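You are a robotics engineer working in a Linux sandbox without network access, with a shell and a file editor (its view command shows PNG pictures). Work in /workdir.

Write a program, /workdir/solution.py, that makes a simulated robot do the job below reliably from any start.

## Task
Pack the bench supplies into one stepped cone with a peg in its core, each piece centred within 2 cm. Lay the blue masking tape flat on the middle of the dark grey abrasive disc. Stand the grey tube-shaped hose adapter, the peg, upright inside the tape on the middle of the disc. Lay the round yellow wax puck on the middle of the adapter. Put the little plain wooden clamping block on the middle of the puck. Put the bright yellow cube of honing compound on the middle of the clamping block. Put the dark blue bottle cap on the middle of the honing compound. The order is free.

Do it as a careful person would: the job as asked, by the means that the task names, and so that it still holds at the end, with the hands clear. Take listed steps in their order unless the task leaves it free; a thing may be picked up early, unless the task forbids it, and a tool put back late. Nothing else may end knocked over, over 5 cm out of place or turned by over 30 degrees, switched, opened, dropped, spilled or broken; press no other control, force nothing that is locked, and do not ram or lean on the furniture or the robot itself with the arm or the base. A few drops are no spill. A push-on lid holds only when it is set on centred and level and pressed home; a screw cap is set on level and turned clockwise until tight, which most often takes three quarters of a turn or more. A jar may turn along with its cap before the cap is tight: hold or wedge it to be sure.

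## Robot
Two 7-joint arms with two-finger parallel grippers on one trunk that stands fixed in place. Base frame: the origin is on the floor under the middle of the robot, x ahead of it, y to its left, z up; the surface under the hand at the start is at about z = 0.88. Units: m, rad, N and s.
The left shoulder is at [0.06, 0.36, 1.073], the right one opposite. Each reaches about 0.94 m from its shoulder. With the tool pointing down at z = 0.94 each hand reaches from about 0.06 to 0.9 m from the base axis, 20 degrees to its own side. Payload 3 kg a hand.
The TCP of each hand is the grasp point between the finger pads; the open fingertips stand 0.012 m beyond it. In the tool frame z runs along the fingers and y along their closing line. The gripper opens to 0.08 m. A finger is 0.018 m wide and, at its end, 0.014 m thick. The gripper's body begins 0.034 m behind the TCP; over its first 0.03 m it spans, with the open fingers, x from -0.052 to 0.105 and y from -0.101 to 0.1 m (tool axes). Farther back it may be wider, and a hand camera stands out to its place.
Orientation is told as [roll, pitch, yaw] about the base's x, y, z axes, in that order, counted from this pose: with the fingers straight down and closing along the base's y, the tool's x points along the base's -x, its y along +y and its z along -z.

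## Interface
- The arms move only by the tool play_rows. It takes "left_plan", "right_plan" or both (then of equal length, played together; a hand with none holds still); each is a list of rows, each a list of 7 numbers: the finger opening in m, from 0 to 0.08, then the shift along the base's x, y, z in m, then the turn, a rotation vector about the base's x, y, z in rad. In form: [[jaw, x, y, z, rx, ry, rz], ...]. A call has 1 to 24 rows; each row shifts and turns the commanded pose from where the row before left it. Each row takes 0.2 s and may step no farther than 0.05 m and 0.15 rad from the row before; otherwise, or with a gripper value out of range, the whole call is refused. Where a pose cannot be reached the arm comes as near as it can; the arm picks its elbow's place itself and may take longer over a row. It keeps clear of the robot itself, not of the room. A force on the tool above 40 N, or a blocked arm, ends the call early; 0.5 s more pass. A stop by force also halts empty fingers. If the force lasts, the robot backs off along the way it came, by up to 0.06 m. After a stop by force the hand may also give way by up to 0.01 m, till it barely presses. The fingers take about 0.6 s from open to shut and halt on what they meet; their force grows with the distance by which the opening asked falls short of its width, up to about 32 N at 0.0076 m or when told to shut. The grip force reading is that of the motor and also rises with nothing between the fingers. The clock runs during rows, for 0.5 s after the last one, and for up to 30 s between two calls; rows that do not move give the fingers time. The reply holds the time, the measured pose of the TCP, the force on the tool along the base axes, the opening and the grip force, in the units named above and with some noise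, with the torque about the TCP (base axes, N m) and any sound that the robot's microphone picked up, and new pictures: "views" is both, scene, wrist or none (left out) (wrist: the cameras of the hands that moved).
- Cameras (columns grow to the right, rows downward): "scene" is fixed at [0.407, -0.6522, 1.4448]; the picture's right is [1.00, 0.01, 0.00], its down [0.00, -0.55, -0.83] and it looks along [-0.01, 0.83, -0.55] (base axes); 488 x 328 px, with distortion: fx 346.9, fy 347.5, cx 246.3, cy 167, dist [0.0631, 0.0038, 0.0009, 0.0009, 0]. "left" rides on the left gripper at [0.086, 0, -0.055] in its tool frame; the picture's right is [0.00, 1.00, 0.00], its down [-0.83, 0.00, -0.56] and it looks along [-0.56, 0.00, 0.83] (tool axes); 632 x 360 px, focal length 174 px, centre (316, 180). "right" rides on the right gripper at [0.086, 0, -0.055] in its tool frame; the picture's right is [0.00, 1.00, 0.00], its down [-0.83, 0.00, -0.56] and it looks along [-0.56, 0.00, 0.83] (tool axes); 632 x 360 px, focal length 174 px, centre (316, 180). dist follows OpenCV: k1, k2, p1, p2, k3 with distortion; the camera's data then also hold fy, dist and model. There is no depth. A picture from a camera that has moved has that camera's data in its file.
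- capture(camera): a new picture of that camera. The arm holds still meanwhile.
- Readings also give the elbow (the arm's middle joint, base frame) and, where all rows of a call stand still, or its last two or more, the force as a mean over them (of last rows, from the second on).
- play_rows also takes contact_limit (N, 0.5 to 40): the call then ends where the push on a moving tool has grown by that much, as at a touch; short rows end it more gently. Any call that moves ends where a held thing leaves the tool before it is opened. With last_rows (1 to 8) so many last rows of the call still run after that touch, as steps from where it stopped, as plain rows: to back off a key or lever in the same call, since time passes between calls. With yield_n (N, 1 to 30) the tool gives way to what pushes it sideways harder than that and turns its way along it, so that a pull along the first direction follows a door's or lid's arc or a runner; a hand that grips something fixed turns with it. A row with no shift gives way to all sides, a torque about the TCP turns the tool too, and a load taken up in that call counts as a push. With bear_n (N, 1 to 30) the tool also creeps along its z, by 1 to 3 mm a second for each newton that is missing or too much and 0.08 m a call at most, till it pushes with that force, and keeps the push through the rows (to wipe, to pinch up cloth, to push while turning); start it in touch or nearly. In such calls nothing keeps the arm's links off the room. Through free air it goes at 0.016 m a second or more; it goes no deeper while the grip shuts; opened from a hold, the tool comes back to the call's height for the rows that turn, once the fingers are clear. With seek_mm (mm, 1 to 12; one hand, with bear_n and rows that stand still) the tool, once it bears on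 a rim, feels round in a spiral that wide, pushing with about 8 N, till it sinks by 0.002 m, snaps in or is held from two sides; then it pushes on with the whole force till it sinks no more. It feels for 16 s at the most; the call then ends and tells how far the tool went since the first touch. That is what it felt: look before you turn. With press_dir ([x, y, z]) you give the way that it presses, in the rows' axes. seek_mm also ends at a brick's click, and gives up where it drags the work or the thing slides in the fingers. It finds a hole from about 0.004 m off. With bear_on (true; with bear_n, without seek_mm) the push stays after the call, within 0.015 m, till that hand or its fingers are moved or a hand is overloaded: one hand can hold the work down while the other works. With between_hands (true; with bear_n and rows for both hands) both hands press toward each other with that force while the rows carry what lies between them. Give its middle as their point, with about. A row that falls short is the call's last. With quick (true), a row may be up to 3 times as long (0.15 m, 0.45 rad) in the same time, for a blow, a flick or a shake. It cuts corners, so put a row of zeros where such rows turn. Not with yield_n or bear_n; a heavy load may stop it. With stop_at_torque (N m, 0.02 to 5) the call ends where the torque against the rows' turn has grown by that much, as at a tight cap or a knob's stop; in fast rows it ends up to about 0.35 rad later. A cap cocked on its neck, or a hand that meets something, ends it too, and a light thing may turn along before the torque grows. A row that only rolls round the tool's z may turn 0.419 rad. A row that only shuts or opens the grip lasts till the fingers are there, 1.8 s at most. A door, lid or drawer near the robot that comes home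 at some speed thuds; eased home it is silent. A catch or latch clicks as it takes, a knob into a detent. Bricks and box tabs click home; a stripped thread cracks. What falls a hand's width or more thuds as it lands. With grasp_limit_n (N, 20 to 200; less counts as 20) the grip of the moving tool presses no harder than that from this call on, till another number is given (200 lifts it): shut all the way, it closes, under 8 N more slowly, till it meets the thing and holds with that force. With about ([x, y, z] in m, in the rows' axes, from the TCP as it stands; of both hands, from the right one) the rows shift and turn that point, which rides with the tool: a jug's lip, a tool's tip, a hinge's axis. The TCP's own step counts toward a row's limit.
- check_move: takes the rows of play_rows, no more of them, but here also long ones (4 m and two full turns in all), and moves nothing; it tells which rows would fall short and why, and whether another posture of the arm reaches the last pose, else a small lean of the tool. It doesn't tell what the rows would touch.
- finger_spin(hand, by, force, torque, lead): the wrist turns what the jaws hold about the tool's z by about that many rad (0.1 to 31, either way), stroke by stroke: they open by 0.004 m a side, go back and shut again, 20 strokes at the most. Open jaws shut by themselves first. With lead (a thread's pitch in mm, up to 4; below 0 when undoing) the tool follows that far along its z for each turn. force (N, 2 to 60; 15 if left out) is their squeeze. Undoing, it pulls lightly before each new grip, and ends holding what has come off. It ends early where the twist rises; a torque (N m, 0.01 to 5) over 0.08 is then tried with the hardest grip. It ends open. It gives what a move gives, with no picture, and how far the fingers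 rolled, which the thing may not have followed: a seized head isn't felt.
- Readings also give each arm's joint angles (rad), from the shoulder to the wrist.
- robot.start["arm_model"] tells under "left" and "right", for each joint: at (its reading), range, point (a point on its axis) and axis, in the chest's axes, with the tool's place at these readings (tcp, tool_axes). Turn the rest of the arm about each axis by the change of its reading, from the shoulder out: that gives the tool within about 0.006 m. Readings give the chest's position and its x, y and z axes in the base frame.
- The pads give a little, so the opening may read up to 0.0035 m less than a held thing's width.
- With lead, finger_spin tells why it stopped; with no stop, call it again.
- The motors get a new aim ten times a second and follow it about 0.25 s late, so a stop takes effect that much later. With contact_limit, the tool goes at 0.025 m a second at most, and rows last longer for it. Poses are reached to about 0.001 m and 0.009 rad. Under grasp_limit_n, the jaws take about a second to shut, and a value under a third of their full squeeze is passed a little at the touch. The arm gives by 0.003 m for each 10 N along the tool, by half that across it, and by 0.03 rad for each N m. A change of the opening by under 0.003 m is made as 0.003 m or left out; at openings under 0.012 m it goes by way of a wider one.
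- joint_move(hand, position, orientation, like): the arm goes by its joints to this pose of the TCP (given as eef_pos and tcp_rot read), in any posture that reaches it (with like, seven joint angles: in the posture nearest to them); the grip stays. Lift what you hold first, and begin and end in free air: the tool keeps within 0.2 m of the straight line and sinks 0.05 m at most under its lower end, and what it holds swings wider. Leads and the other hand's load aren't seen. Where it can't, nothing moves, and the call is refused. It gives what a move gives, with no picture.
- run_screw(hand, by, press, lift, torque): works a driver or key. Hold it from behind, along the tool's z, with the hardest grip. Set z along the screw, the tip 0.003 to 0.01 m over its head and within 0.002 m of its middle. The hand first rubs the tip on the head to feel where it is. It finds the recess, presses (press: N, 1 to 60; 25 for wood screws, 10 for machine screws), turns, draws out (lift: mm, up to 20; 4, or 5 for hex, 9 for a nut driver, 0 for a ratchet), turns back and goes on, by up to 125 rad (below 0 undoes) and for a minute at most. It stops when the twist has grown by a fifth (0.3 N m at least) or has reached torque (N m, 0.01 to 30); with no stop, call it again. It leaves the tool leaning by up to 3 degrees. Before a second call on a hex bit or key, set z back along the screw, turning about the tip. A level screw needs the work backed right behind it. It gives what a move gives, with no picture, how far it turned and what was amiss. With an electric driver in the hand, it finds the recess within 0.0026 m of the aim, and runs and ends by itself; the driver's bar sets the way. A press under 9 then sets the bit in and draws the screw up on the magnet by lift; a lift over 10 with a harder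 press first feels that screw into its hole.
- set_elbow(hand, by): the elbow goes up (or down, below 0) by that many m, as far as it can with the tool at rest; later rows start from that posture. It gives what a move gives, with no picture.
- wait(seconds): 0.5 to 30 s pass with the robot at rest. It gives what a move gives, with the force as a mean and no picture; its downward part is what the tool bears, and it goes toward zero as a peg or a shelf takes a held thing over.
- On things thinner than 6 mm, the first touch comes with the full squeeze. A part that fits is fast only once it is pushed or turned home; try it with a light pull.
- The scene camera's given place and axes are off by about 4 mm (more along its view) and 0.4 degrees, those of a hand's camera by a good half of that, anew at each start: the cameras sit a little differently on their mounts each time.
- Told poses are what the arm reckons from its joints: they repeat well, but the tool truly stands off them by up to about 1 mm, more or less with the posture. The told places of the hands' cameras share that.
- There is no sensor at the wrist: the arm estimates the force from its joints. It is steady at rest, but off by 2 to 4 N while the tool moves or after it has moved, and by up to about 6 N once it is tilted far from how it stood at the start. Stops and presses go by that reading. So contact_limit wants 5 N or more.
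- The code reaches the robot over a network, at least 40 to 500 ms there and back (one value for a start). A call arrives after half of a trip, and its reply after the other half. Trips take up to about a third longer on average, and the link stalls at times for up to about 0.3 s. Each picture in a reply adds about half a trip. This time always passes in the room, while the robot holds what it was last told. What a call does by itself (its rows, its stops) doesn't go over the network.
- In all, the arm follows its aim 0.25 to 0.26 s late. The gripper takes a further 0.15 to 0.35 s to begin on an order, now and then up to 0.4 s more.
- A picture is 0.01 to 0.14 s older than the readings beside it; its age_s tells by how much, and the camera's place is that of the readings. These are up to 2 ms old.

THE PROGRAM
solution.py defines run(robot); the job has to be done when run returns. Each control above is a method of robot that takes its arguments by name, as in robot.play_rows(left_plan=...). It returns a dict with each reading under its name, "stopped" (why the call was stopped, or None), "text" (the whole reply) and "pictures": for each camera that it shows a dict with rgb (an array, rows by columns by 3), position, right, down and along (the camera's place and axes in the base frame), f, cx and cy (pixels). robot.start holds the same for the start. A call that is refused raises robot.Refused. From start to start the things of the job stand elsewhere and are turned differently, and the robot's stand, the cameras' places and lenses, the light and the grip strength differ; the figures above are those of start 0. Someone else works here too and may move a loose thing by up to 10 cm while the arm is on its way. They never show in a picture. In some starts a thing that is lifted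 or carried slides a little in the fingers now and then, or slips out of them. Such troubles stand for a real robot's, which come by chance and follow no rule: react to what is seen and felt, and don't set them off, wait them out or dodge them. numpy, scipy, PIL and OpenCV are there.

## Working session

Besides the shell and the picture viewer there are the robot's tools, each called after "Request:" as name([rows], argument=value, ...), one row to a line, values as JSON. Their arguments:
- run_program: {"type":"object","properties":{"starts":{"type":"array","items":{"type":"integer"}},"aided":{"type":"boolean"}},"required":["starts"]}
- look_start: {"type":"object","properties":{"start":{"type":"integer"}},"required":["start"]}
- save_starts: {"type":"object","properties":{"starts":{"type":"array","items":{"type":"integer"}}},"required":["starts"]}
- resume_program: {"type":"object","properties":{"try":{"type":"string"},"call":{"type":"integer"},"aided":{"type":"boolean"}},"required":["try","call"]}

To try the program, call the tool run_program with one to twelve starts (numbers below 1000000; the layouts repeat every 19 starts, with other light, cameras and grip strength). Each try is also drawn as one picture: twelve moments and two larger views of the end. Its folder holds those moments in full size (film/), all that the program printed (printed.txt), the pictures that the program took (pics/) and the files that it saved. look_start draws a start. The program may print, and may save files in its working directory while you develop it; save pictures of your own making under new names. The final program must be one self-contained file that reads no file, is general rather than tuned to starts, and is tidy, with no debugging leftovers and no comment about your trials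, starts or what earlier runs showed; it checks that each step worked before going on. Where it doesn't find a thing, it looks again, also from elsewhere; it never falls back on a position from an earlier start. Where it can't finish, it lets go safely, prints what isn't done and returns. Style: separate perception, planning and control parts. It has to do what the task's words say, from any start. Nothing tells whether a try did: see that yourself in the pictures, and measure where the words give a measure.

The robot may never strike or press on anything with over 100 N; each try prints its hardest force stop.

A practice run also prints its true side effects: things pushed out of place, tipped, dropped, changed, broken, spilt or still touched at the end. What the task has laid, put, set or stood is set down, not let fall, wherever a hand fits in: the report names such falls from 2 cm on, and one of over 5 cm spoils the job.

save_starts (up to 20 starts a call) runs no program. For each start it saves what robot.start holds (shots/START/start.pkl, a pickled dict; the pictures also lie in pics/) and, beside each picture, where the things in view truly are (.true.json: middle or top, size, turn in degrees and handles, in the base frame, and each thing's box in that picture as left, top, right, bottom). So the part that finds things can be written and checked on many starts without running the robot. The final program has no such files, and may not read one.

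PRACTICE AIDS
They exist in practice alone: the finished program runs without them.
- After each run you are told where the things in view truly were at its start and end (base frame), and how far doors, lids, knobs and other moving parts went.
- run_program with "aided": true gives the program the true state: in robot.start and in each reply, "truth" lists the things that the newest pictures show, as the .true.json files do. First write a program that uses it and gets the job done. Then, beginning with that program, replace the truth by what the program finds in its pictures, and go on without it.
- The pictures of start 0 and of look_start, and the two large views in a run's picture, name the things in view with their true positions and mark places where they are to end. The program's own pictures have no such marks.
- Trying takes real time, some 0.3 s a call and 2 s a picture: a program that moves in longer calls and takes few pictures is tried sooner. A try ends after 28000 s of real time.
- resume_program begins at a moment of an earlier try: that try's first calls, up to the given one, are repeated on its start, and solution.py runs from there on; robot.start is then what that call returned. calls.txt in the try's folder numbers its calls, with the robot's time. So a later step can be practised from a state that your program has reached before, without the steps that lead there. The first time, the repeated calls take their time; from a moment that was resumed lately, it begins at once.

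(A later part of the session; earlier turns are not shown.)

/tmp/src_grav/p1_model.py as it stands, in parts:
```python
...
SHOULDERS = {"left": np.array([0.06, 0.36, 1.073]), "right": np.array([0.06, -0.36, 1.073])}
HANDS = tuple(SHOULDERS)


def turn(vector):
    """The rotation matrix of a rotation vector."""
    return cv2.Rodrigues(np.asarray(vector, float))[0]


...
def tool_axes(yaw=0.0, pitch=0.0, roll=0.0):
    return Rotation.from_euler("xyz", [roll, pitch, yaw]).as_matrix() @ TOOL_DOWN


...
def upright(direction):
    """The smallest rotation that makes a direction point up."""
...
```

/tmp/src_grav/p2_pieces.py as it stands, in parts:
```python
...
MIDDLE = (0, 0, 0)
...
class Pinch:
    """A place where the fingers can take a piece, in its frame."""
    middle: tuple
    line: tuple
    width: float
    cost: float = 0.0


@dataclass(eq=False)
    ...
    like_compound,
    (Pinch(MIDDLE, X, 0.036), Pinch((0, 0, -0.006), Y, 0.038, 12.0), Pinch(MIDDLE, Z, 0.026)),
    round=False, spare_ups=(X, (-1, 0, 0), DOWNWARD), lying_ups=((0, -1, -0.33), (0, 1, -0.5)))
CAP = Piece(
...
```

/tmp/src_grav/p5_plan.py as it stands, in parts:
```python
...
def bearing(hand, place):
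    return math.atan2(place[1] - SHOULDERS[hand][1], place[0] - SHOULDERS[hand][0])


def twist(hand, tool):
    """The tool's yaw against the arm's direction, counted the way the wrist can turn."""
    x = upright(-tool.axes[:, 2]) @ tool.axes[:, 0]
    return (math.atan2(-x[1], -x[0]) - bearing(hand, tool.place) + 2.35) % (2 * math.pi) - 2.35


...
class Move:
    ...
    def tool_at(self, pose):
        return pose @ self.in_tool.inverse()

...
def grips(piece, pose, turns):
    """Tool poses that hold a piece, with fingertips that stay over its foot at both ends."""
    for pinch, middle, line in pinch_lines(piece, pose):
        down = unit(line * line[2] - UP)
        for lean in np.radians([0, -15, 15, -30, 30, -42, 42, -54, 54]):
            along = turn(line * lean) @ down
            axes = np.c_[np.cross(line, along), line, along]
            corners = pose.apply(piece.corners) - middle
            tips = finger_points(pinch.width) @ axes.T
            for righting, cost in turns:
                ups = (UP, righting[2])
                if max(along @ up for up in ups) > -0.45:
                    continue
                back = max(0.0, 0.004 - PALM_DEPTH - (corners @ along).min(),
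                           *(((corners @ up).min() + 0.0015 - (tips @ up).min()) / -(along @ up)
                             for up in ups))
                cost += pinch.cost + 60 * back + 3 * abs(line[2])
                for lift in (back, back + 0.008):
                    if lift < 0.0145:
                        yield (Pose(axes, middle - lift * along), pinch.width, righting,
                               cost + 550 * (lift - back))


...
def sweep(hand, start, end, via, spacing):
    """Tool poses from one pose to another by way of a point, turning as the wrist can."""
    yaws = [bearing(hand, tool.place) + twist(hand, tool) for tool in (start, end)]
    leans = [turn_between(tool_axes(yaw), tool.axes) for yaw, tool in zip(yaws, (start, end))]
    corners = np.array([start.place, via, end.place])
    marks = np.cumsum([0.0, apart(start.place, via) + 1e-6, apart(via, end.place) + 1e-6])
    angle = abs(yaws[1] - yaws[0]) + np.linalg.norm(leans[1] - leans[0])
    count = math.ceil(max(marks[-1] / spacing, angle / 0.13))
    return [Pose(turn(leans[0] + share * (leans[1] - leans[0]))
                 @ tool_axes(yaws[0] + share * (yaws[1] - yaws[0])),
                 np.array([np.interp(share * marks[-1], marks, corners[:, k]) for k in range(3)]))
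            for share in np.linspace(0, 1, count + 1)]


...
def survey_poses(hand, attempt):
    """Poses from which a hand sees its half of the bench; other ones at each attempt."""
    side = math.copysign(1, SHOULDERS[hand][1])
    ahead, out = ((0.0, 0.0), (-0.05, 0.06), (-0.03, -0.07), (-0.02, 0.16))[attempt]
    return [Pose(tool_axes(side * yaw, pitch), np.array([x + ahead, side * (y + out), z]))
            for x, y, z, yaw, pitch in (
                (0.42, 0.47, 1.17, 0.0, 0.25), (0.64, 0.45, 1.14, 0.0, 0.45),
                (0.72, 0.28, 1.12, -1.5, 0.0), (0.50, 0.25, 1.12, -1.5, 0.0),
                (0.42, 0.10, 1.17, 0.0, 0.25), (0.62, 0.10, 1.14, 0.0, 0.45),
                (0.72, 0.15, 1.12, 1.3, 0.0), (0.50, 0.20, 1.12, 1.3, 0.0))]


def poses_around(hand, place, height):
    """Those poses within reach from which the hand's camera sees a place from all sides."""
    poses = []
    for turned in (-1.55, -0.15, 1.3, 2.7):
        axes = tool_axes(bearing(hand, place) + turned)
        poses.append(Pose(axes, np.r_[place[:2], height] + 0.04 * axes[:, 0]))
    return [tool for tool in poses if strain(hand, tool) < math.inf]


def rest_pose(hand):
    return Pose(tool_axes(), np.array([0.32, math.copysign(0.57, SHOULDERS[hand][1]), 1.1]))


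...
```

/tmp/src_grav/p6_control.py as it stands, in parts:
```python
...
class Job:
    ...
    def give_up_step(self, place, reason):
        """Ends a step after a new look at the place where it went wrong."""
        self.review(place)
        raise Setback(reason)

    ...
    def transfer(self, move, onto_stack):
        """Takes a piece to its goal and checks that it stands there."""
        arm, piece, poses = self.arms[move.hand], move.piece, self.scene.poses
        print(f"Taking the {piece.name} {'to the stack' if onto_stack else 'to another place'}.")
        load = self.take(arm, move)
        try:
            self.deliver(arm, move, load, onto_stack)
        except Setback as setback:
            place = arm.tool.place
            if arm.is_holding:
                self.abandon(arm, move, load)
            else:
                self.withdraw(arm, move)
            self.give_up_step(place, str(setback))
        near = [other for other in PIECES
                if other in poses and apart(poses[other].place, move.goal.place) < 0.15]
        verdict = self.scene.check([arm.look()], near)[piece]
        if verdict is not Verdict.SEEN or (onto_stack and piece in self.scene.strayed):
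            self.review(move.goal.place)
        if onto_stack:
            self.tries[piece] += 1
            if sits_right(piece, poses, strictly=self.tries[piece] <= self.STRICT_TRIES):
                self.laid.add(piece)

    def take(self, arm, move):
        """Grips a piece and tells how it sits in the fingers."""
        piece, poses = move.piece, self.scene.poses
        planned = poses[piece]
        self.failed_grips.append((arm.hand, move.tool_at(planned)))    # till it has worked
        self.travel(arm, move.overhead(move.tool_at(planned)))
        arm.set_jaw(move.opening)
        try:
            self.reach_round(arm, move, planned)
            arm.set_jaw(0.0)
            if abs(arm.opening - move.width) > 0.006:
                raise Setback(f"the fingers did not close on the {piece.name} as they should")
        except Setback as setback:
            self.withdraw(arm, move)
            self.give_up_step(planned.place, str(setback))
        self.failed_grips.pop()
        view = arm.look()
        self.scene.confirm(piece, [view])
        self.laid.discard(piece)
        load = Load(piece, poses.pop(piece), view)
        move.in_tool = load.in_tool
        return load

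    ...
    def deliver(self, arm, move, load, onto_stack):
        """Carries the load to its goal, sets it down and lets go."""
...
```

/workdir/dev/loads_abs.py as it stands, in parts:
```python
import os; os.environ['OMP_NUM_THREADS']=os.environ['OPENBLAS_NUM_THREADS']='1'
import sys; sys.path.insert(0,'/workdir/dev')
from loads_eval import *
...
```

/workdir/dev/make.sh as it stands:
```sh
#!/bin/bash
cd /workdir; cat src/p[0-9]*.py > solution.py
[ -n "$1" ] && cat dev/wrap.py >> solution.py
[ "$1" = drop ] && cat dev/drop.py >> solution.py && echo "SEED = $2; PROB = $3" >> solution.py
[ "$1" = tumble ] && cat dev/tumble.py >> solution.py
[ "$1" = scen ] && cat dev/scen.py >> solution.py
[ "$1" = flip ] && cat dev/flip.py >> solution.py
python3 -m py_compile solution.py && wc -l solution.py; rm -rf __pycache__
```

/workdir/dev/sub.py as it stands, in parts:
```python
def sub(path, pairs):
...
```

```bash
cd /workdir; cat src/p4_search.py; cat dev/sub.py
```

```text
class Chart:
    """A grid over the bench."""

    CELL = 0.005
    ORIGIN = np.array([0.15, -0.9])
    SHAPE = (181, 361)
    XY = np.moveaxis(np.indices(SHAPE), 0, -1) * CELL + ORIGIN

    @classmethod
    def cells(cls, points):
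        """The indices of the cells under points."""
        index = np.rint((points[..., :2] - cls.ORIGIN) / cls.CELL).astype(int)
        return tuple(np.clip(index[..., k], 0, cls.SHAPE[k] - 1) for k in (0, 1))

    @classmethod
    def disk(cls, radius):
        span = np.arange(-math.ceil(radius / cls.CELL), math.ceil(radius / cls.CELL) + 1)
        return np.hypot(span[:, None], span) * cls.CELL <= radius + 1e-6

    @classmethod
    def widened(cls, heights, radius):
        return cv2.dilate(heights, cls.disk(radius).astype(np.uint8))

    @classmethod
    def ring_mean(cls, image, inner, outer):
        span = np.arange(-math.ceil(outer / cls.CELL), math.ceil(outer / cls.CELL) + 1)
        radii = np.hypot(span[:, None], span) * cls.CELL
        kernel = ((radii >= inner) & (radii <= outer)).astype(np.float32)
        return cv2.filter2D(image, -1, kernel / kernel.sum(), borderType=cv2.BORDER_CONSTANT)

    @classmethod
    def seen_from(cls, view, image, field, z):
        """A picture laid on the grid at a height, and how much each cell counts in it."""
        pixels, depth = view.project(np.dstack([cls.XY, np.full(cls.SHAPE, z)]))
        pixels = np.clip(pixels, -9, 9999)
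        counts = sample(field, pixels) * view.contains(pixels) * (depth > 0.03)
        return sample(image, pixels), (counts * ramp(depth, 0.8, 0.4)).astype(np.float32)


def field_for(piece, view, known):
    """Where the picture may show a piece: not on a known one, unless in another colour than its."""
    field = view.open_field
    for other, pose in known.items():
        stands_out = view.likeness(piece.colour) > view.likeness(other.colour) + 0.2
        field = field & (view.field_without(solids({other: pose}), 0) | stands_out)
    return field


def colour_votes(views, fields, colour, z):
    """For each cell at a height: how many pictures show a colour there, and how many see it."""
    votes, voters = 0.0, 0.0
    for view, field in zip(views, fields):
        like, counts = Chart.seen_from(view, view.likeness(colour), field, z)
        votes, voters = votes + like * counts, voters + counts
    return votes, voters


def chart_bench(views):
    """How far inside the bench's edge each cell lies; below zero outside."""
    votes, voters = colour_votes(views, [view.open_field for view in views], like_bench, BENCH_Z)
    patches = ndimage.label(ndimage.binary_opening(votes > 0.6 * voters + 0.1, Chart.disk(0.01)))[0]
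    largest = patches == 1 + np.argmax(np.bincount(patches.ravel(), minlength=2)[1:])
    top = np.zeros(Chart.SHAPE, np.uint8)
    if largest.any():
        cv2.fillConvexPoly(top, cv2.convexHull(cv2.findNonZero(largest.astype(np.uint8))), 1)
    inside, outside = ndimage.distance_transform_edt(top), ndimage.distance_transform_edt(1 - top)
    return (inside - outside) * Chart.CELL


def texture_agreement(views, fields, z):
    """How well the pictures' textures coincide when they are laid on the grid at a height."""
    def blur(image, cells):
        return cv2.GaussianBlur(image, (0, 0), cells)

    total = own = weight = own_weight = 0.0
    for view, field in zip(views, fields):
        light, counts = Chart.seen_from(view, blur(view.colours[2], 0.8), field, z)
        grain = light - blur(light * counts, 1.5) / (blur(counts, 1.5) + 1e-4)
        grain *= counts / np.sqrt(blur(grain ** 2 * counts, 2) / (blur(counts, 2) + 1e-4) + 1.5e-4)
        total, own = total + grain, own + grain ** 2
        weight, own_weight = weight + counts, own_weight + counts ** 2
    return blur(total ** 2 - own, 2) / (blur(weight ** 2 - own_weight, 2) + 0.5)


def chart_clutter(views, poses, inland):
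    """The heights of all things but the pieces; 0 where the bench is bare.

    What hides the bench's wood from every side gives an upper bound, which is
    lowered where the pictures' textures show a surface under it.
    """
    fields = [view.open_field & view.field_without(solids(poses), 2)
              & (inland[Chart.cells(view.on_bench())] > 0.005) for view in views]
    bound, surface, agreed = np.zeros((3,) + Chart.SHAPE, np.float32)
    standing = inland > 0.015
    for piece, pose in poses.items():
        standing &= Chart.widened(footprint(piece, pose), 0.01) == 0
    for z in BENCH_Z + np.arange(0.005, 0.16, 0.005):
        votes, voters = colour_votes(views, fields, like_bench, z)
        if z > BENCH_Z + 0.032:
            standing &= Chart.widened(bound, 0.005) > z - 0.012
        solid = standing & (voters > 0.3) & (votes < np.minimum(0.35 * voters, 1.6))
        solid = ndimage.binary_opening(solid, np.ones((2, 2)))
        bound[solid] = z + 0.003
        agreement = texture_agreement(views, fields, z) * solid
        surface[agreement > np.maximum(agreed, 0.3)] = z + 0.006
        agreed = np.maximum(agreed, agreement)
    nearby = Chart.widened(surface, 0.04)
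    lowered = np.minimum(bound, np.maximum(nearby, BENCH_Z + 0.4 * (bound - BENCH_Z)))
    return np.where(nearby > 0, lowered, bound)


def footprint(piece, pose):
    """A chart with the height of a piece's top wherever it covers the bench."""
    heights = np.zeros(Chart.SHAPE, np.float32)
    cells = np.c_[Chart.cells(pose.apply(piece.corners))[::-1]].astype(np.int32)
    return cv2.fillConvexPoly(heights, cv2.convexHull(cells), float(piece.top(pose)))


def likely_places(piece, views, known, inland, level_sets, count):
    """Points at which the pictures agree on a patch of the piece's colour and size.

    The colour has to show at all heights of a set of levels.
    """
    fields = [field_for(piece, view, known) for view in views]
    found = []
    for levels in level_sets:
        shares = [colour_votes(views, fields, piece.colour, z) for z in levels]
        colour = np.min([votes / (voters + 0.3) for votes, voters in shares], axis=0)
        around = Chart.ring_mean(colour, piece.radius + 0.008, piece.radius + 0.022)
        score = Chart.ring_mean(colour, piece.bore, 0.85 * piece.radius + 0.002) - around
        if piece.bore:
            score -= 0.5 * Chart.ring_mean(colour, 0, 0.6 * piece.bore)
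        peaks = (score == Chart.widened(score, 0.02)) & (score > 0.08) & (inland > 0)
        found += [(value, np.r_[xy, np.mean(levels)])
                  for value, xy in zip(score[peaks], Chart.XY[peaks])]
    places = []
    for _, place in sorted(found, key=lambda item: -item[0]):
        if all(np.linalg.norm(place - other) > 0.025 for other in places):
            places.append(place)
    return places[:count]


def nearest_views(views, place, count):
    """The pictures that show a place from closest by."""
    def distance(view):
        return np.linalg.norm(view.camera.place - place)

    showing = [view for view in views
               if distance(view) < 0.55 and in_sight(place[None], view, [])[0]]
    return sorted(showing, key=distance)[:count]


def ways_to_rest(piece, ups):
    """The turns of a piece with one of the directions up, but for those that look alike."""
    for up in ups:
        if piece.round and abs(up[2]) == 1:
            count = 1
        else:
            count = 12 if piece in (ADAPTER, COMPOUND) else 6
        for step in range(count):
            yield turn(UP * step * math.pi / 6) @ upright(up)


def rough_fits(piece, guesses, views, others, spread=None):
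    """Fits from each guess in two of the pictures, the best first."""
    fits = [fit(piece, guess, views[:2], on_level(piece, guess) if spread is None else spread,
                others, (0.014, 0.007)) for guess in guesses]
    return sorted(fits, key=lambda sighting: -sighting.quality)


def fit_on_bench(piece, place, ups, views, others):
    guesses = [piece.resting(axes, place, BENCH_Z) for axes in ways_to_rest(piece, ups)]
    return best_of(fit(piece, rough.pose, views, on_level(piece, rough.pose), others)
                   for rough in rough_fits(piece, guesses, views, others)[:4])


def is_possible(piece, pose, known):
    """Whether a piece could lie so: not sunk into the bench, nor into another piece."""
    def holds_middle(other):
        middle = known[other].local(pose.place)
        return np.hypot(*middle[:2]) > other.bore - 0.005 and any(
            (part.planes @ np.r_[middle, 1.0]).max() < 0.002 for part in other.parts)

    hollow = piece.bore > 0
    return piece.foot(pose) > BENCH_Z - 0.004 and (hollow or not any(map(holds_middle, known)))


def find_standing(piece, views, known, inland):
    """The best sighting of a piece that stands on the bench the right way up."""
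    levels = BENCH_Z + piece.height * np.array([0.9] if piece.bore else [0.2, 0.8])
    return best_of(
        fit_on_bench(piece, place, piece.ups[:1], nearest_views(views, place, 5), solids(known))
        for place in likely_places(piece, views, known, inland, [levels], 6))


def find_fallen(piece, views, known, inland):
    """The best sighting of a piece however it lies, on the bench or on other things."""
    def best_possible(sightings):
        return best_of(s for s in sightings if s.pose and is_possible(piece, s.pose, known))

    ups = piece.distinct_ups
    level_sets = [[z] for z in BENCH_Z + np.arange(0.01, 0.2, 0.012)]
    loose, others = freedom(0.015, 0.015, 0.4, 0.3), solids(known)
    flat, propped = [find_standing(piece, views, known, inland)], []
    for place in likely_places(piece, views, known, inland, level_sets, 6):
        near = nearest_views(views, place, 5)
        if place[2] < BENCH_Z + 0.06:
            flat.append(fit_on_bench(piece, place, ups, near, others))
        if len(near) > 1 and best_possible(flat).quality < 0.93:
            guesses = [Pose(axes, place) for axes in ways_to_rest(piece, ups)]
            for rough in rough_fits(piece, guesses, near, others, loose)[:3]:
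                propped.append(fit(piece, fit(piece, rough.pose, near, loose, others).pose,
                                   near, loose, others))
    flat, propped = best_possible(flat), best_possible(propped)
    return propped if propped.quality > flat.quality + 0.06 else flat


class Verdict(Enum):
    SEEN = "the pictures bear its pose out"
    HIDDEN = "too little of it would be in sight"
    DOUBTFUL = "its colour is there, but its outline does not fit"
    GONE = "other colours show in its place"


class Scene:
    """What is known of the bench and of where the pieces are."""

    SURE = 0.6          # the quality at which a piece is taken to be where it was
    FOUND = 0.7         # at which a missing piece is taken to be found
    CERTAIN = 0.85      # at which it is found far from where its colour still shows

    def __init__(self):
        self.poses = {}
        self.strayed = set()    # pieces that had to be found anew, and so may have turned over
        self.inland = np.full(Chart.SHAPE, 1.0)
        self.clutter = np.zeros(Chart.SHAPE, np.float32)

    def find_all(self, views, mounts):
        """Finds the bench and the pieces that stand on it, and sets the cameras right by them."""
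        self.inland = chart_bench(views)
        sightings = {piece: find_standing(piece, views, {}, self.inland) for piece in PIECES}
        self.poses = calibrate(mounts, views, {piece: sighting.pose for piece, sighting
                                               in sightings.items() if sighting.quality > 0.4})
        self.inland = chart_bench(views)
        self.poses = {piece: self.poses[piece] for piece in list(self.poses)
                      if self.confirm(piece, views) is Verdict.SEEN}
        self.chart(views)

    def chart(self, views):
        self.clutter = chart_clutter(views, self.poses, self.inland)

    def confirm(self, piece, views, held=()):
        """Checks a piece's pose in the pictures that show it best, and refines it."""
        pose, others = self.poses[piece], solids(self.poses, piece) + list(held)
        views = [view for view in views if np.linalg.norm(view.camera.place - pose.place) < 0.45
                 and apart(view.camera.place, pose.place) < view.camera.place[2] - BENCH_Z + 0.06]
        views = sorted(views, key=lambda view: -outline(piece, pose, view, others)[2])[:5]
        if not views or outline(piece, pose, views[0], others)[2] < 0.3:
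            return Verdict.HIDDEN
        sighting = fit(piece, pose, views, on_level(piece, pose), others)
        if sighting.quality >= self.SURE:
            self.poses[piece] = sighting.pose
            return Verdict.SEEN
        if contrast(piece, pose, views, others) > 0.65:
            return Verdict.SEEN
        return Verdict.GONE if judge(piece, pose, views, others).fill < 0.25 else Verdict.DOUBTFUL

    def check(self, views, pieces, held=()):
        """Gives verdicts on some pieces and forgets those that are gone.

        A piece that is seen on the stack vouches for the one that bears it.
        """
        verdicts = {}
        for piece in reversed([piece for piece in pieces if piece in self.poses]):
            verdict = self.confirm(piece, views, held)
            if any(seen is Verdict.SEEN and SUPPORT.get(upper) is piece and self.bears(piece, upper)
                   for upper, seen in verdicts.items()):
                verdict = Verdict.SEEN
            if verdict is Verdict.GONE:
                del self.poses[piece]
            verdicts[piece] = verdict
        return verdicts

    def others(self, piece):
        return {other: pose for other, pose in self.poses.items() if other is not piece}

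    def bears(self, lower, upper):
        return (apart(self.poses[lower].place, self.poses[upper].place) < 0.02
                and abs(upper.foot(self.poses[upper]) - lower.top(self.poses[lower])) < 0.005)

    def missing(self):
        return [piece for piece in PIECES if piece not in self.poses]

    def update(self, views):
        """Checks the pieces in pictures from several sides and seeks those not borne out.

        Gives the places that are worth a closer look for the pieces still missing.
        """
        verdicts, hints = self.check(views, PIECES), []
        for piece in self.missing():
            sighting = find_fallen(piece, views, self.poses, self.inland)
            if sighting.quality >= self.FOUND:
                self.take_note(piece, sighting.pose)
            elif sighting.quality > 0.1:
                hints.append((piece, sighting.pose.place))
        for piece, verdict in verdicts.items():
            if verdict is Verdict.DOUBTFUL and self.confirm(piece, views) is not Verdict.SEEN:
                self.settle_doubt(piece, views)
        for piece in self.strayed:
            if piece.plain and piece in self.poses:
                self.tell_ends(piece, views)
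        return hints

    def take_note(self, piece, pose):
        self.poses[piece] = pose
        self.strayed.add(piece)

    def tell_ends(self, piece, views):
        """Turns a piece's pose over if the other one of its two like ends is seen to be up."""
        pose = self.poses[piece]
        if abs(pose.axes[2, 2]) > 0.95:
            values = unevenness(piece, pose, views, solids(self.poses, piece))
            if values and (np.median(values) > piece.plain) == (pose.axes[2, 2] > 0):
                self.poses[piece] = Pose(pose.axes * (1, -1, -1), pose.place)

    def settle_doubt(self, piece, views):
        """Finds a piece anew, or forgets it, unless the pictures half bear its pose out."""
        pose, others = self.poses[piece], self.others(piece)
        sighting = find_fallen(piece, views, others, self.inland)
        if sighting.quality >= self.CERTAIN or (
                sighting.quality >= self.FOUND and apart(sighting.pose.place, pose.place) < 0.06):
            self.take_note(piece, sighting.pose)
        elif judge(piece, pose, nearest_views(views, pose.place, 5), solids(others)).quality < 0.35:
            del self.poses[piece]

    def piece_heights(self, leave_out=()):
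        heights = np.zeros(Chart.SHAPE, np.float32)
        for piece, pose in self.poses.items():
            if piece not in leave_out:
                heights = np.maximum(heights, footprint(piece, pose))
        return heights


class Load:
    """A piece in the fingers. Its slides are measured against a picture taken at the grip."""

    def __init__(self, piece, pose, view):
        self.piece, self.origin = piece, pose
        self.in_tool = view.tool.inverse() @ pose
        sighting = fit(piece, pose, [view], in_fingers(view.tool))
        clear = sighting.quality > 0.85 and sighting.pose.is_near(pose, 0.003, 0.16)
        self.seen = view.tool.inverse() @ (sighting.pose if clear else pose)

    def watch(self, view):
        """Takes note of a slide that both colours and edges show; tells whether there was one."""
        last = view.tool @ self.seen
        quality, sharp = self._merits(last, view)
        if quality > 0.8 or sharp > 0.9:
            return False
        pose = max(self._slid_poses(last, view), key=lambda pose: sum(self._merits(pose, view)))
        new_quality, new_sharp = self._merits(pose, view)
        moved = np.abs(extents(self.piece, pose, view) - extents(self.piece, last, view)).max()
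        if new_quality < max(0.6, quality + 0.2) or new_sharp < sharp + 0.1 or moved < 0.04:
            return False
        seen = view.tool.inverse() @ pose
        self.in_tool = seen @ self.seen.inverse() @ self.in_tool
        self.seen = seen
        return True

    def _merits(self, pose, view):
        return judge(self.piece, pose, [view]).quality, contrast(self.piece, pose, [view], [])

    def _slid_poses(self, last, view):
        """The best fits among the ways in which the piece can shift and swing between the pads."""
        spread, (x, y, z) = in_fingers(view.tool), view.tool.axes.T
        guesses = [Pose(turn(swing * y) @ last.axes, last.place + aside * x + out * z)
                   for aside in (-0.01, 0.0, 0.01) for out in (0.0, 0.009, 0.018)
                   for swing in (-0.35, 0.0, 0.35)]
        starts = [rough.pose for rough in rough_fits(self.piece, guesses, [view], [], spread)[:3]]
        return [fit(self.piece, start, [view], spread).pose for start in [last] + starts]
def sub(path, pairs):
    path='/workdir/src/'+path
    s=open(path).read()
    for a,b in pairs:
        if isinstance(a,tuple): i=s.index(a[0]); a=s[i:s.index(a[1],i)]
        assert s.count(a)==1,(path,a,s.count(a))
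        s=s.replace(a,b)
    open(path,'w').write(s)
```

```bash
cd /workdir; cp -r src /tmp/src_v3; cat > /tmp/e1.py <<'EOF'
import sys; sys.path.insert(0,'/workdir/dev')
from sub import sub
sub('p4_search.py',[("new_sharp < sharp + 0.1 or moved < 0.04:","new_sharp < sharp + 0.1 or moved < 0.075:")])
sub('p1_model.py',[('HANDS = tuple(SHOULDERS)\n','HANDS = tuple(SHOULDERS)\nSIDES = {"left": 1.0, "right": -1.0}\n')])
sub('p5_plan.py',[
('''    """The tool's yaw against the arm's direction, counted the way the wrist can turn."""
    x = upright(-tool.axes[:, 2]) @ tool.axes[:, 0]
    return (math.atan2(-x[1], -x[0]) - bearing(hand, tool.place) + 2.35) % (2 * math.pi) - 2.35
''','''    """How far the tool is turned inward from the arm's direction, the way the wrist can turn."""
    x = upright(-tool.axes[:, 2]) @ tool.axes[:, 0]
    inward = SIDES[hand] * (bearing(hand, tool.place) - math.atan2(-x[1], -x[0]))
    return (inward + 2.35) % (2 * math.pi) - 2.35


def yaw_for(hand, place, turned):
    """The tool's yaw at a place when the wrist has a given twist."""
    return bearing(hand, place) - SIDES[hand] * turned
'''),
("yaws = [bearing(hand, tool.place) + twist(hand, tool) for tool in (start, end)]",
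 "yaws = [yaw_for(hand, tool.place, twist(hand, tool)) for tool in (start, end)]"),
("axes = tool_axes(bearing(hand, place) + turned)","axes = tool_axes(yaw_for(hand, place, turned))"),
("    side = math.copysign(1, SHOULDERS[hand][1])\n","    side = SIDES[hand]\n"),
("np.array([0.32, math.copysign(0.57, SHOULDERS[hand][1]), 1.1])","np.array([0.32, 0.57 * SIDES[hand], 1.1])"),
("                    if lift < 0.0145:\n","                    if lift < pinch.leeway:\n"),
])
sub('p2_pieces.py',[
("    cost: float = 0.0\n","    cost: float = 0.0\n    leeway: float = 0.0145      # how far short of the middle the fingers may stay\n"),
("    (Pinch(MIDDLE, X, 0.036), Pinch((0, 0, -0.006), Y, 0.038, 12.0), Pinch(MIDDLE, Z, 0.026)),\n",
 "    (Pinch(MIDDLE, X, 0.036), Pinch(MIDDLE, Z, 0.026),\n     Pinch((0, 0, -0.006), Y, 0.038, 12.0, leeway=0.009)),\n"),
])
sub('p6_control.py',[
('''        load = self.take(arm, move)
        try:
            self.deliver(arm, move, load, onto_stack)
''','''        self.failed_grips.append((arm.hand, move.tool_at(poses[piece])))    # till it has worked
        load = self.take(arm, move)
        try:
            self.deliver(arm, move, load, onto_stack)
'''),
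('''            self.give_up_step(place, str(setback))
        near = [''','''            self.give_up_step(place, str(setback))
        self.failed_grips.pop()
        near = ['''),
("        self.failed_grips.append((arm.hand, move.tool_at(planned)))    # till it has worked\n",""),
('''            self.give_up_step(planned.place, str(setback))
        self.failed_grips.pop()
''','''            self.give_up_step(planned.place, str(setback))
'''),
])
EOF
python3 /tmp/e1.py; awk 'length>100' src/*.py; dev/make.sh; cat dev/flip.py | head -80; cat dev/wrap.py
```

```text
1864 solution.py


# ---- development: a false belief makes the program turn the block and the cap over once ----
_tell = Scene.tell_ends
_lied = set()
def _t(self, piece, views):
    pose = self.poses[piece]
    if pose.place[2] > 0.98 and piece not in _lied:
        _lied.add(piece); self.poses[piece] = Pose(pose.axes * (1, -1, -1), pose.place); print('LIED', piece.name)
        return
    if abs(pose.axes[2, 2]) > .95 and (v := unevenness(piece, pose, views, solids(self.poses, piece))):
        _tell(self, piece, views); print('ENDS', piece.name, np.round(v, 3), int(round(pose.axes[2, 2])), '->', int(round(self.poses[piece].axes[2, 2])))
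Scene.tell_ends = _t
_fa = Scene.find_all
def _f(self, *a): _fa(self, *a); self.strayed |= {BLOCK, CAP}
Scene.find_all = _f


# ---- development wrapper ----
import pickle as _pickle, traceback as _tb, sys as _sys
_run = run
class _Rec:
    def __init__(s, robot):
        s.r = robot; s.start = robot.start; s.Refused = robot.Refused; s.n = 0; s.f = open('log.pkl', 'wb'); _pickle.dump(('start', {}, robot.start, ''), s.f); s.truth = {}
    def __getattr__(s, name):
        def call(**k):
            f = _sys._getframe(1); st = []
            while f and f.f_code.co_name not in ('run', 'build', '_b'):
                if f.f_code.co_name not in ('<genexpr>', '_play', 'play'): st.append(f.f_code.co_name)
                f = f.f_back
            where = '<'.join(st[:3])
            rep = getattr(s.r, name)(**k); s.n += 1; _pickle.dump((name, k, rep, where), s.f)
            if name == 'play_rows':
                h = 'left' if 'left_plan' in k else 'right'
                print(f"   #{s.n} t{rep['time']} {where} {h[0]} n{len(k[h+'_plan'])}", rep[h+'_eef_pos'], rep[h+'_tcp_rot'], 'F', rep[h+'_contact_force'], 'o', rep[h+'_opening'], (rep['stopped'] or '')[:70], [x for x in rep if 'reach' in x] or '')
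            elif name == 'check_move': print(f"   #{s.n} check", rep['text'][:300].replace('\n', ' | '))
            for t in rep.get('truth') or []:
                n = t['name']
                if n in ("abrasive disc","masking tape","hose adapter","beeswax puck","clamping block","honing compound","lid"):
                    if n not in s.truth or np.linalg.norm(np.subtract(t['centre'], s.truth[n]['centre'])) > .0015: print('      truth', n, t['centre'], t['yaw'], t['tilt'], t['foot_top_z'])
                    s.truth[n] = t
            return rep
        return call
_confirm = Scene.confirm
def _c(self, piece, views, held=()):
    r = _confirm(self, piece, views, held)
    if r is not Verdict.HIDDEN:
        print('      confirm', piece.name, r.name, self.poses[piece].place.round(4), 'q%.2f' % judge(piece, self.poses[piece], views, solids(self.poses, piece) + list(held)).quality if len(views) < 5 else '')
    return r
Scene.confirm = _c
_ff = find_fallen
def find_fallen(piece, *a):
    r = _ff(piece, *a)
    print('      find_fallen', piece.name, 'q%.2f' % r.quality, r.pose and (r.pose.place.round(4), r.pose.axes[2].round(2)))
    return r
_build = Job.build
def _b(self):
    try: _build(self)
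    except Exception: _tb.print_exc(file=_sys.stdout); raise
Job.build = _b
def run(robot):
    rec = _Rec(robot)
    try: _run(rec)
    except Exception: _tb.print_exc(file=_sys.stdout)
    finally:
        rec.f.close(); print('\n' * 3000)
```

```bash
cd /workdir; cat src/p3_see.py; cat dev/rep.py
```

```text
# =============================================================================
# Perception
# =============================================================================

class Mount:
    """How a hand camera truly sits against its told place, in its own axes, and its cast."""

    SPREAD = np.array([0.002, 0.002, 0.003, 0.004, 0.004, 0.004])

    def __init__(self):
        self.set(np.zeros(6))
        self.woods = []     # the colour of the bench in the first pictures, taken from high up

    def set(self, error):
        self.error = np.array(error)
        self.offset = Pose(turn(error[3:]), self.error[:3])


class View:
    """One picture of a hand camera."""

    # Edges are told mainly by hue, since shadows and highlights shift those of brightness.
    EDGE_MIX = np.array([[1.0, 0.0, 0.1], [-1.1, -0.9, 0.1], [0.0, 1.0, 0.1]], np.float32)

    def __init__(self, picture, mount, tool, opening):
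        self.mount, self.tool = mount, tool
        axes = np.array([picture["right"], picture["down"], picture["along"]], float).T
        self.told = Pose(Rotation.from_matrix(axes).as_matrix(), np.array(picture["position"]))
        self.focal = np.array([picture["f"], picture.get("fy", picture["f"])])
        self.centre = np.array([picture["cx"], picture["cy"]]) - 0.5
        rgb = cv2.GaussianBlur(np.asarray(picture["rgb"], np.float32), (0, 0), 0.6)
        self.size = np.array(rgb.shape[1::-1])
        self.gripper = [(solid, tool) for solid in finger_solids(opening) + [PALM]]
        self.open_field = self.field_without(self.gripper, 5)
        self.colours = self._against_bench(rgb)
        self.edge_colours = rgb @ self.EDGE_MIX
        self._likeness = {}

    @property
    def camera(self):
        return self.told @ self.mount.offset

    def project(self, points):
        """Pixels and depths of points."""
        local = self.camera.local(points)
        depth = local[..., 2]
        return local[..., :2] / np.maximum(depth, 1e-3)[..., None] * self.focal + self.centre, depth

    def contains(self, pixels, border=0):
        return ((pixels >= border) & (pixels <= self.size - 1 - border)).all(axis=-1)

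    def likeness(self, colour):
        if colour not in self._likeness:
            self._likeness[colour] = np.rint(255 * colour(*self.colours)).astype(np.uint8)
        return self._likeness[colour] * np.float32(1 / 255)

    def field_without(self, bodies, border):
        """Where none of the bodies stands in the picture."""
        mask = np.ones(self.size[::-1], np.uint8)
        for solid, pose in bodies:
            pixels, depth = self.project(pose.apply(solid.corners))
            if depth.min() > 0.002:
                cv2.fillConvexPoly(mask, cv2.convexHull(pixels.round().astype(np.int32)), 0)
        return cv2.erode(mask, np.ones((2 * border + 1,) * 2, np.uint8)) > 0

    def on_bench(self):
        """For each pixel, the point where its line of sight comes down to the bench's level."""
        pixels = np.dstack(np.meshgrid(*map(np.arange, self.size)))
        rays = np.dstack([(pixels - self.centre) / self.focal, np.ones(pixels.shape[:2])])
        rays, eye = rays @ self.camera.axes.T, self.camera.place
        return eye + rays * (BENCH_Z - eye[2]) / np.minimum(rays[..., 2:], -1e-3)

    def _against_bench(self, rgb):
        """The picture's colours, freed of exposure and cast by the bench's wood."""
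        logs = np.log(rgb + 6)
        planes = [logs[..., 0] - logs[..., 1], logs[..., 2] - logs[..., 1], logs[..., 1]]
        few = np.dstack(planes)[::3, ::3][self.open_field[::3, ::3]]
        woods = self.mount.woods
        if len(woods) < 8:
            woods.append(typical(few, np.array([0.16, -0.2, 5.15]), (0.12, 0.125, 0.5)))
        red, blue, light = np.median(woods, axis=0)
        light = typical(few, np.array([red, blue, light]), (0.04, 0.06, 0.45))[2]
        return [plane - np.float32(wood) for plane, wood in zip(planes, (red, blue, light))]


def typical(colours, guess, spread):
    """The median of the colours near a guess; the guess if there are few."""
    near = colours[(np.abs(colours - guess) < spread).all(axis=1)]
    return np.median(near, axis=0) if len(near) > 200 else guess


def sample(image, pixels):
    pixels = np.asarray(pixels, np.float32)
    return cv2.remap(np.asarray(image, np.float32), pixels[..., 0], pixels[..., 1],
                     cv2.INTER_LINEAR, borderMode=cv2.BORDER_REPLICATE)


def along_polygon(points, pixels, spacing):
    """Evenly spaced points on a closed polygon, with its outward normals in the picture."""
    steps = np.roll(pixels, -1, axis=0) - pixels
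    lengths = np.linalg.norm(steps, axis=1) + 1e-9
    ends = np.cumsum(lengths)
    count = int(np.clip(ends[-1] / spacing, 20, 70))
    at = (np.arange(count) + 0.5) * ends[-1] / count
    edge = np.searchsorted(ends, at)
    share = 1 - (ends[edge] - at) / lengths[edge]
    on_edge = points[edge] + share[:, None] * (np.roll(points, -1, axis=0) - points)[edge]
    normals = steps[edge][:, ::-1] * (1, -1) / lengths[edge, None]
    outward = np.sign((normals * (pixels[edge] - pixels.mean(axis=0))).sum())
    return on_edge, normals * outward


def outline(piece, pose, view, others):
    """Points of a piece's outline in its frame, their normals, and the share in sight."""
    eye = view.camera.place
    points, normals = [], []
    for part in piece.parts:
        pixels, depth = view.project(pose.apply(part.corners))
        if depth.min() < 0.015:
            return np.zeros((0, 3)), np.zeros((0, 2)), 0.0
        order = cv2.convexHull(pixels.astype(np.float32), returnPoints=False)[:, 0]
        rim, rim_normals = along_polygon(part.corners[order], pixels[order], 3.0)
        keep = np.ones(len(rim), bool)
        for other in piece.parts:
            if other is not part:
                beyond = rim + 0.1 * (rim - pose.local(eye)) / np.linalg.norm(rim - pose.local(eye))
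                keep &= ~other.hides(beyond, pose.local(eye), -1e-4)
        points.append(rim[keep])
        normals.append(rim_normals[keep])
    if piece.bore and abs(pose.local(eye)[2]) > 0.3 * np.linalg.norm(pose.local(eye)):
        ring = circle(piece.bore, math.copysign(piece.height / 2, pose.local(eye)[2]))
        rim, rim_normals = along_polygon(ring, view.project(pose.apply(ring))[0], 3.0)
        points.append(rim)
        normals.append(-rim_normals)
    points, normals = np.vstack(points), np.vstack(normals)
    seen = in_sight(pose.apply(points), view, others)
    return points[seen], normals[seen], seen.mean()


def in_sight(points, view, others):
    eye = view.camera.place
    pixels, depth = view.project(points)
    seen = view.contains(pixels, 3) & (depth > 0.015)
    for solid, pose in view.gripper + others:
        if seen.any():
            seen[seen] = ~solid.hides(pose.local(points[seen]), pose.local(eye), 0.0015)
    return seen


@dataclass
class Edges:
    """Where a picture shows a piece's edge, across each point of its expected outline."""
    view: View
    points: np.ndarray
    normals: np.ndarray
    pixels: np.ndarray
    weights: np.ndarray
    share: float

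    def misses(self, pose):
        return ((self.view.project(pose.apply(self.points))[0] - self.pixels) * self.normals).sum(1)


def find_edges(piece, pose, view, others, reach):
    """Looks up to `reach` metres to either side of the outline for where its colour ends."""
    points, normals, share = outline(piece, pose, view, others)
    if len(points) < 6:
        return None
    pixels, depth = view.project(pose.apply(points))
    span = float(np.clip(reach * view.focal[0] / depth.mean(), 2.5, 22))
    offsets = np.arange(-math.ceil(span) - 4, math.ceil(span) + 4.1, 0.5)
    lines = pixels[:, None] + offsets[None, :, None] * normals[:, None]
    like = ndimage.uniform_filter1d(sample(view.likeness(piece.colour), lines), 3, axis=1)
    ending = np.clip(np.roll(like, 5, axis=1) - np.roll(like, -5, axis=1), 0, 1)
    if piece.pale:
        light = sample(view.colours[2], lines)
        darkening = ramp(np.roll(light, 3, axis=1) - np.roll(light, -3, axis=1), 0.1, 0.6)
        ending = np.maximum(ending, darkening * np.roll(like, 5, axis=1))
    colours = sample(view.edge_colours, lines)
    steep = np.linalg.norm(np.roll(colours, -1, axis=1) - np.roll(colours, 1, axis=1), axis=2)
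    score = ending * np.sqrt(steep) * np.exp(-0.5 * (offsets / span) ** 2) * (abs(offsets) <= span)
    rows = np.arange(len(points))
    rough = np.clip(score.argmax(axis=1), 4, len(offsets) - 5)
    near = rough[:, None] + np.arange(-3, 4)
    pull = steep[rows[:, None], near]
    pull = np.clip(pull - 0.6 * pull.max(axis=1, keepdims=True), 0, None) + 1e-6
    found = (offsets[near] * pull).sum(axis=1) / pull.sum(axis=1)
    weights = ramp(ending[rows, rough], 0.15, 0.6) * (score.max(axis=1) > 0)
    return Edges(view, points, normals, pixels + found[:, None] * normals, weights, share)


@dataclass
class Sighting:
    pose: Pose
    match: float    # share of the outline in sight on which the pictures show its edge
    fill: float     # how much its face has its colour
    share: float    # share of the outline in sight in the best picture

    @property
    def quality(self):
        return self.match * ramp(self.fill, 0.0, 0.7) * ramp(self.share, 0.05, 0.3)


UNSEEN = Sighting(None, 0.0, 0.0, 0.0)


def best_of(sightings):
    return max(sightings, key=lambda sighting: sighting.quality, default=UNSEEN)


def freedom(slide, rise=0.0, yaw=0.0, lean=0.0):
    """The spread of a pose along and about the base's axes."""
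    return np.diag([slide, slide, rise, lean, lean, yaw])


def on_level(piece, pose):
    """The spread of a piece that only slides and turns on what it rests on."""
    return freedom(0.02, yaw=0.0 if piece.round and abs(pose.axes[2, 2]) > 0.9 else 0.4)


def in_fingers(tool):
    """The spread of a piece that may have slid between the pads."""
    x, y, z = tool.axes.T
    spread = np.zeros((6, 6))
    spread[:3, :3] = np.c_[0.004 * x, 0.001 * y, 0.005 * z]
    spread[3:, 3:] = np.c_[0.01 * x, 0.08 * y, 0.02 * z]
    return spread


def fit(piece, start, views, spread, others=(), reaches=(0.012, 0.008, 0.004, 0.003)):
    """Shifts and turns a piece from a first guess till its outline lies on the pictures' edges.

    The columns of `spread` are the likely ways of change, as shift and turn.
    """
    others, amounts, pose = list(others), np.zeros(6), start
    for reach in reaches:
        edges = [e for v in views if (e := find_edges(piece, pose, v, others, reach))]
        for blur in (4.0, 2.0, 1.0):
            normal, gradient = np.eye(6), -amounts
            for edge in edges:
                misses, slopes = edge.misses(pose), edge_slopes(edge, pose) @ spread
                scale = max(0.7, blur * 100 * reach)
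                weights = edge.weights / (1 + (misses / scale) ** 2) ** 2
                normal = normal + slopes.T @ (slopes * weights[:, None])
                gradient = gradient - slopes.T @ (misses * weights)
            amounts = amounts + np.linalg.solve(normal, gradient)
            change = spread @ amounts
            pose = Pose(turn(change[3:]) @ start.axes, start.place + change[:3])
    return judge(piece, pose, views, others)


def edge_slopes(edge, pose):
    """How the outline moves across itself, in pixels, as the piece shifts and turns."""
    camera, arms = edge.view.camera, edge.points @ pose.axes.T
    local = camera.local(arms + pose.place)
    across = edge.normals * edge.view.focal / local[:, 2:]
    by_shift = np.c_[across, -(across * local[:, :2]).sum(1) / local[:, 2]] @ camera.axes.T
    return np.c_[by_shift, np.cross(arms, by_shift)]


def judge(piece, pose, views, others=()):
    """How well the pictures bear out a pose."""
    hits, total, coloured, probed, share = 0.0, 0, 0.0, 0, 0.0
    for view in views:
        edge = find_edges(piece, pose, view, list(others), 0.004)
        if edge is None:
            continue
        rim = pose.apply(edge.points)
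        slack = 0.9 + 0.0008 * view.focal[0] / view.project(rim)[1].mean()
        hits += (edge.weights * ramp(np.abs(edge.misses(pose)), 1.5 * slack, 0.7 * slack)).sum()
        total += len(rim)
        share = max(share, edge.share)
        outward = edge.normals @ view.camera.axes[:, :2].T
        face = rim - np.array([0.003, 0.006, 0.009])[:, None, None] * outward
        bare = in_sight(face.reshape(-1, 3), view, list(others)).reshape(face.shape[:2])
        coloured += sample(view.likeness(piece.colour), view.project(face)[0])[bare].sum()
        probed += bare.sum()
    return Sighting(pose, hits / max(total, 1), float(coloured + 2) / (probed + 4), share)


def extents(piece, pose, view):
    """How far a piece reaches in a picture toward each of some sides, in focal lengths."""
    pixels = view.project(pose.apply(piece.corners))[0]
    return (pixels / view.focal @ circle(1.0, 0.0, 12)[:, :2].T).max(axis=0)


def contrast(piece, pose, views, others):
    """The share of an outline that lies on a sharp edge of any colours, as even glare leaves it."""
    sharp = []
    for view in views:
        points, normals, _ = outline(piece, pose, view, others)
        if len(points):
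            pixels = view.project(pose.apply(points))[0]
            colours = sample(view.edge_colours,
                             pixels[:, None] + np.arange(-7, 8)[:, None] * normals[:, None])
            steep = np.linalg.norm(colours[:, 2:] - colours[:, :-2], axis=2)
            needed = np.maximum(0.8 * steep.max(axis=1), 2.5 * np.median(steep, axis=1))
            sharp.extend(steep[:, 4:9].max(axis=1) > np.maximum(needed, 2.0))
    return sum(sharp) / (len(sharp) + 1)


def unevenness(piece, pose, views, others):
    """How much the middle of a piece's upper end varies in brightness, by grain or by a hollow.

    Gives a value for each picture that shows it from above, near by but clear of the hand's shadow.
    """
    x, y = 0.45 * piece.corners.max(axis=0)[:2]
    face = patch((-x, x), (-y, y), math.copysign(piece.height / 2, pose.axes[2, 2]), 0.001)
    values = []
    for view in views:
        sight = view.camera.place - pose.place
        if (0.16 < np.linalg.norm(sight) < 0.26 and unit(sight)[2] > 0.6
                and in_sight(pose.apply(face), view, others).all()):
            light = sample(view.colours[2], view.project(pose.apply(face))[0][None])[0]
            values.append(np.std(light - face @ np.linalg.lstsq(face, light, rcond=None)[0]))
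    return values


def calibrate(mounts, views, poses):
    """Refines the cameras' mounts and the places of the pieces on the bench together."""
    pieces = list(poses)

    def unpack(values):
        for k, mount in enumerate(mounts):
            mount.set(values[6 * k:6 * k + 6] * Mount.SPREAD)
        changes = values[6 * len(mounts):].reshape(-1, 3) * (0.01, 0.01, 0.3)
        return {piece: Pose(turn(UP * yaw) @ poses[piece].axes, poses[piece].place + (x, y, 0))
                for piece, (x, y, yaw) in zip(pieces, changes)}

    def misses(values, edges):
        moved = unpack(values)
        return np.concatenate([3 * values] + [e.weights * e.misses(moved[p]) for p, e in edges])

    values = np.concatenate([m.error / Mount.SPREAD for m in mounts] + [np.zeros(3 * len(pieces))])
    for reach in (0.008, 0.004):
        moved = unpack(values)
        edges = [(piece, edge) for piece in pieces for view in views
                 if (edge := find_edges(piece, moved[piece], view, solids(moved, piece), reach))
                 and edge.weights.mean() > 0.5]
        values = least_squares(misses, values, args=(edges,), loss="soft_l1", f_scale=0.7,
                               max_nfev=12).x
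    return unpack(values)


def solids(poses, leave_out=None):
    """The bodies of the pieces whose poses are known."""
    return [(part, pose) for piece, pose in poses.items() if piece is not leave_out
            for part in piece.parts]
import sys,glob,pickle,numpy as np,re
N=["abrasive disc","masking tape","hose adapter","beeswax puck","clamping block","honing compound","lid"]
for d in sorted(glob.glob(f'/workdir/runs/{sys.argv[1]}_start*'),key=lambda s:int(s.split('start')[-1])):
    L=[l.strip() for l in open(d+'/printed.txt') if l.strip() and not l.startswith('   ')]
    t=' '.join(L)
    t=re.sub(r'Taking the (\w+ )?(\w+) to the stack\.',r'>\2',t); t=re.sub(r'Taking the (\w+ )?(\w+) to another place\.',r'<\2',t).replace('Setback: ','!')
    print(d.split('/')[-1],t)
```

```bash
cd /workdir; dev/make.sh flip
```

```text
1930 solution.py
```

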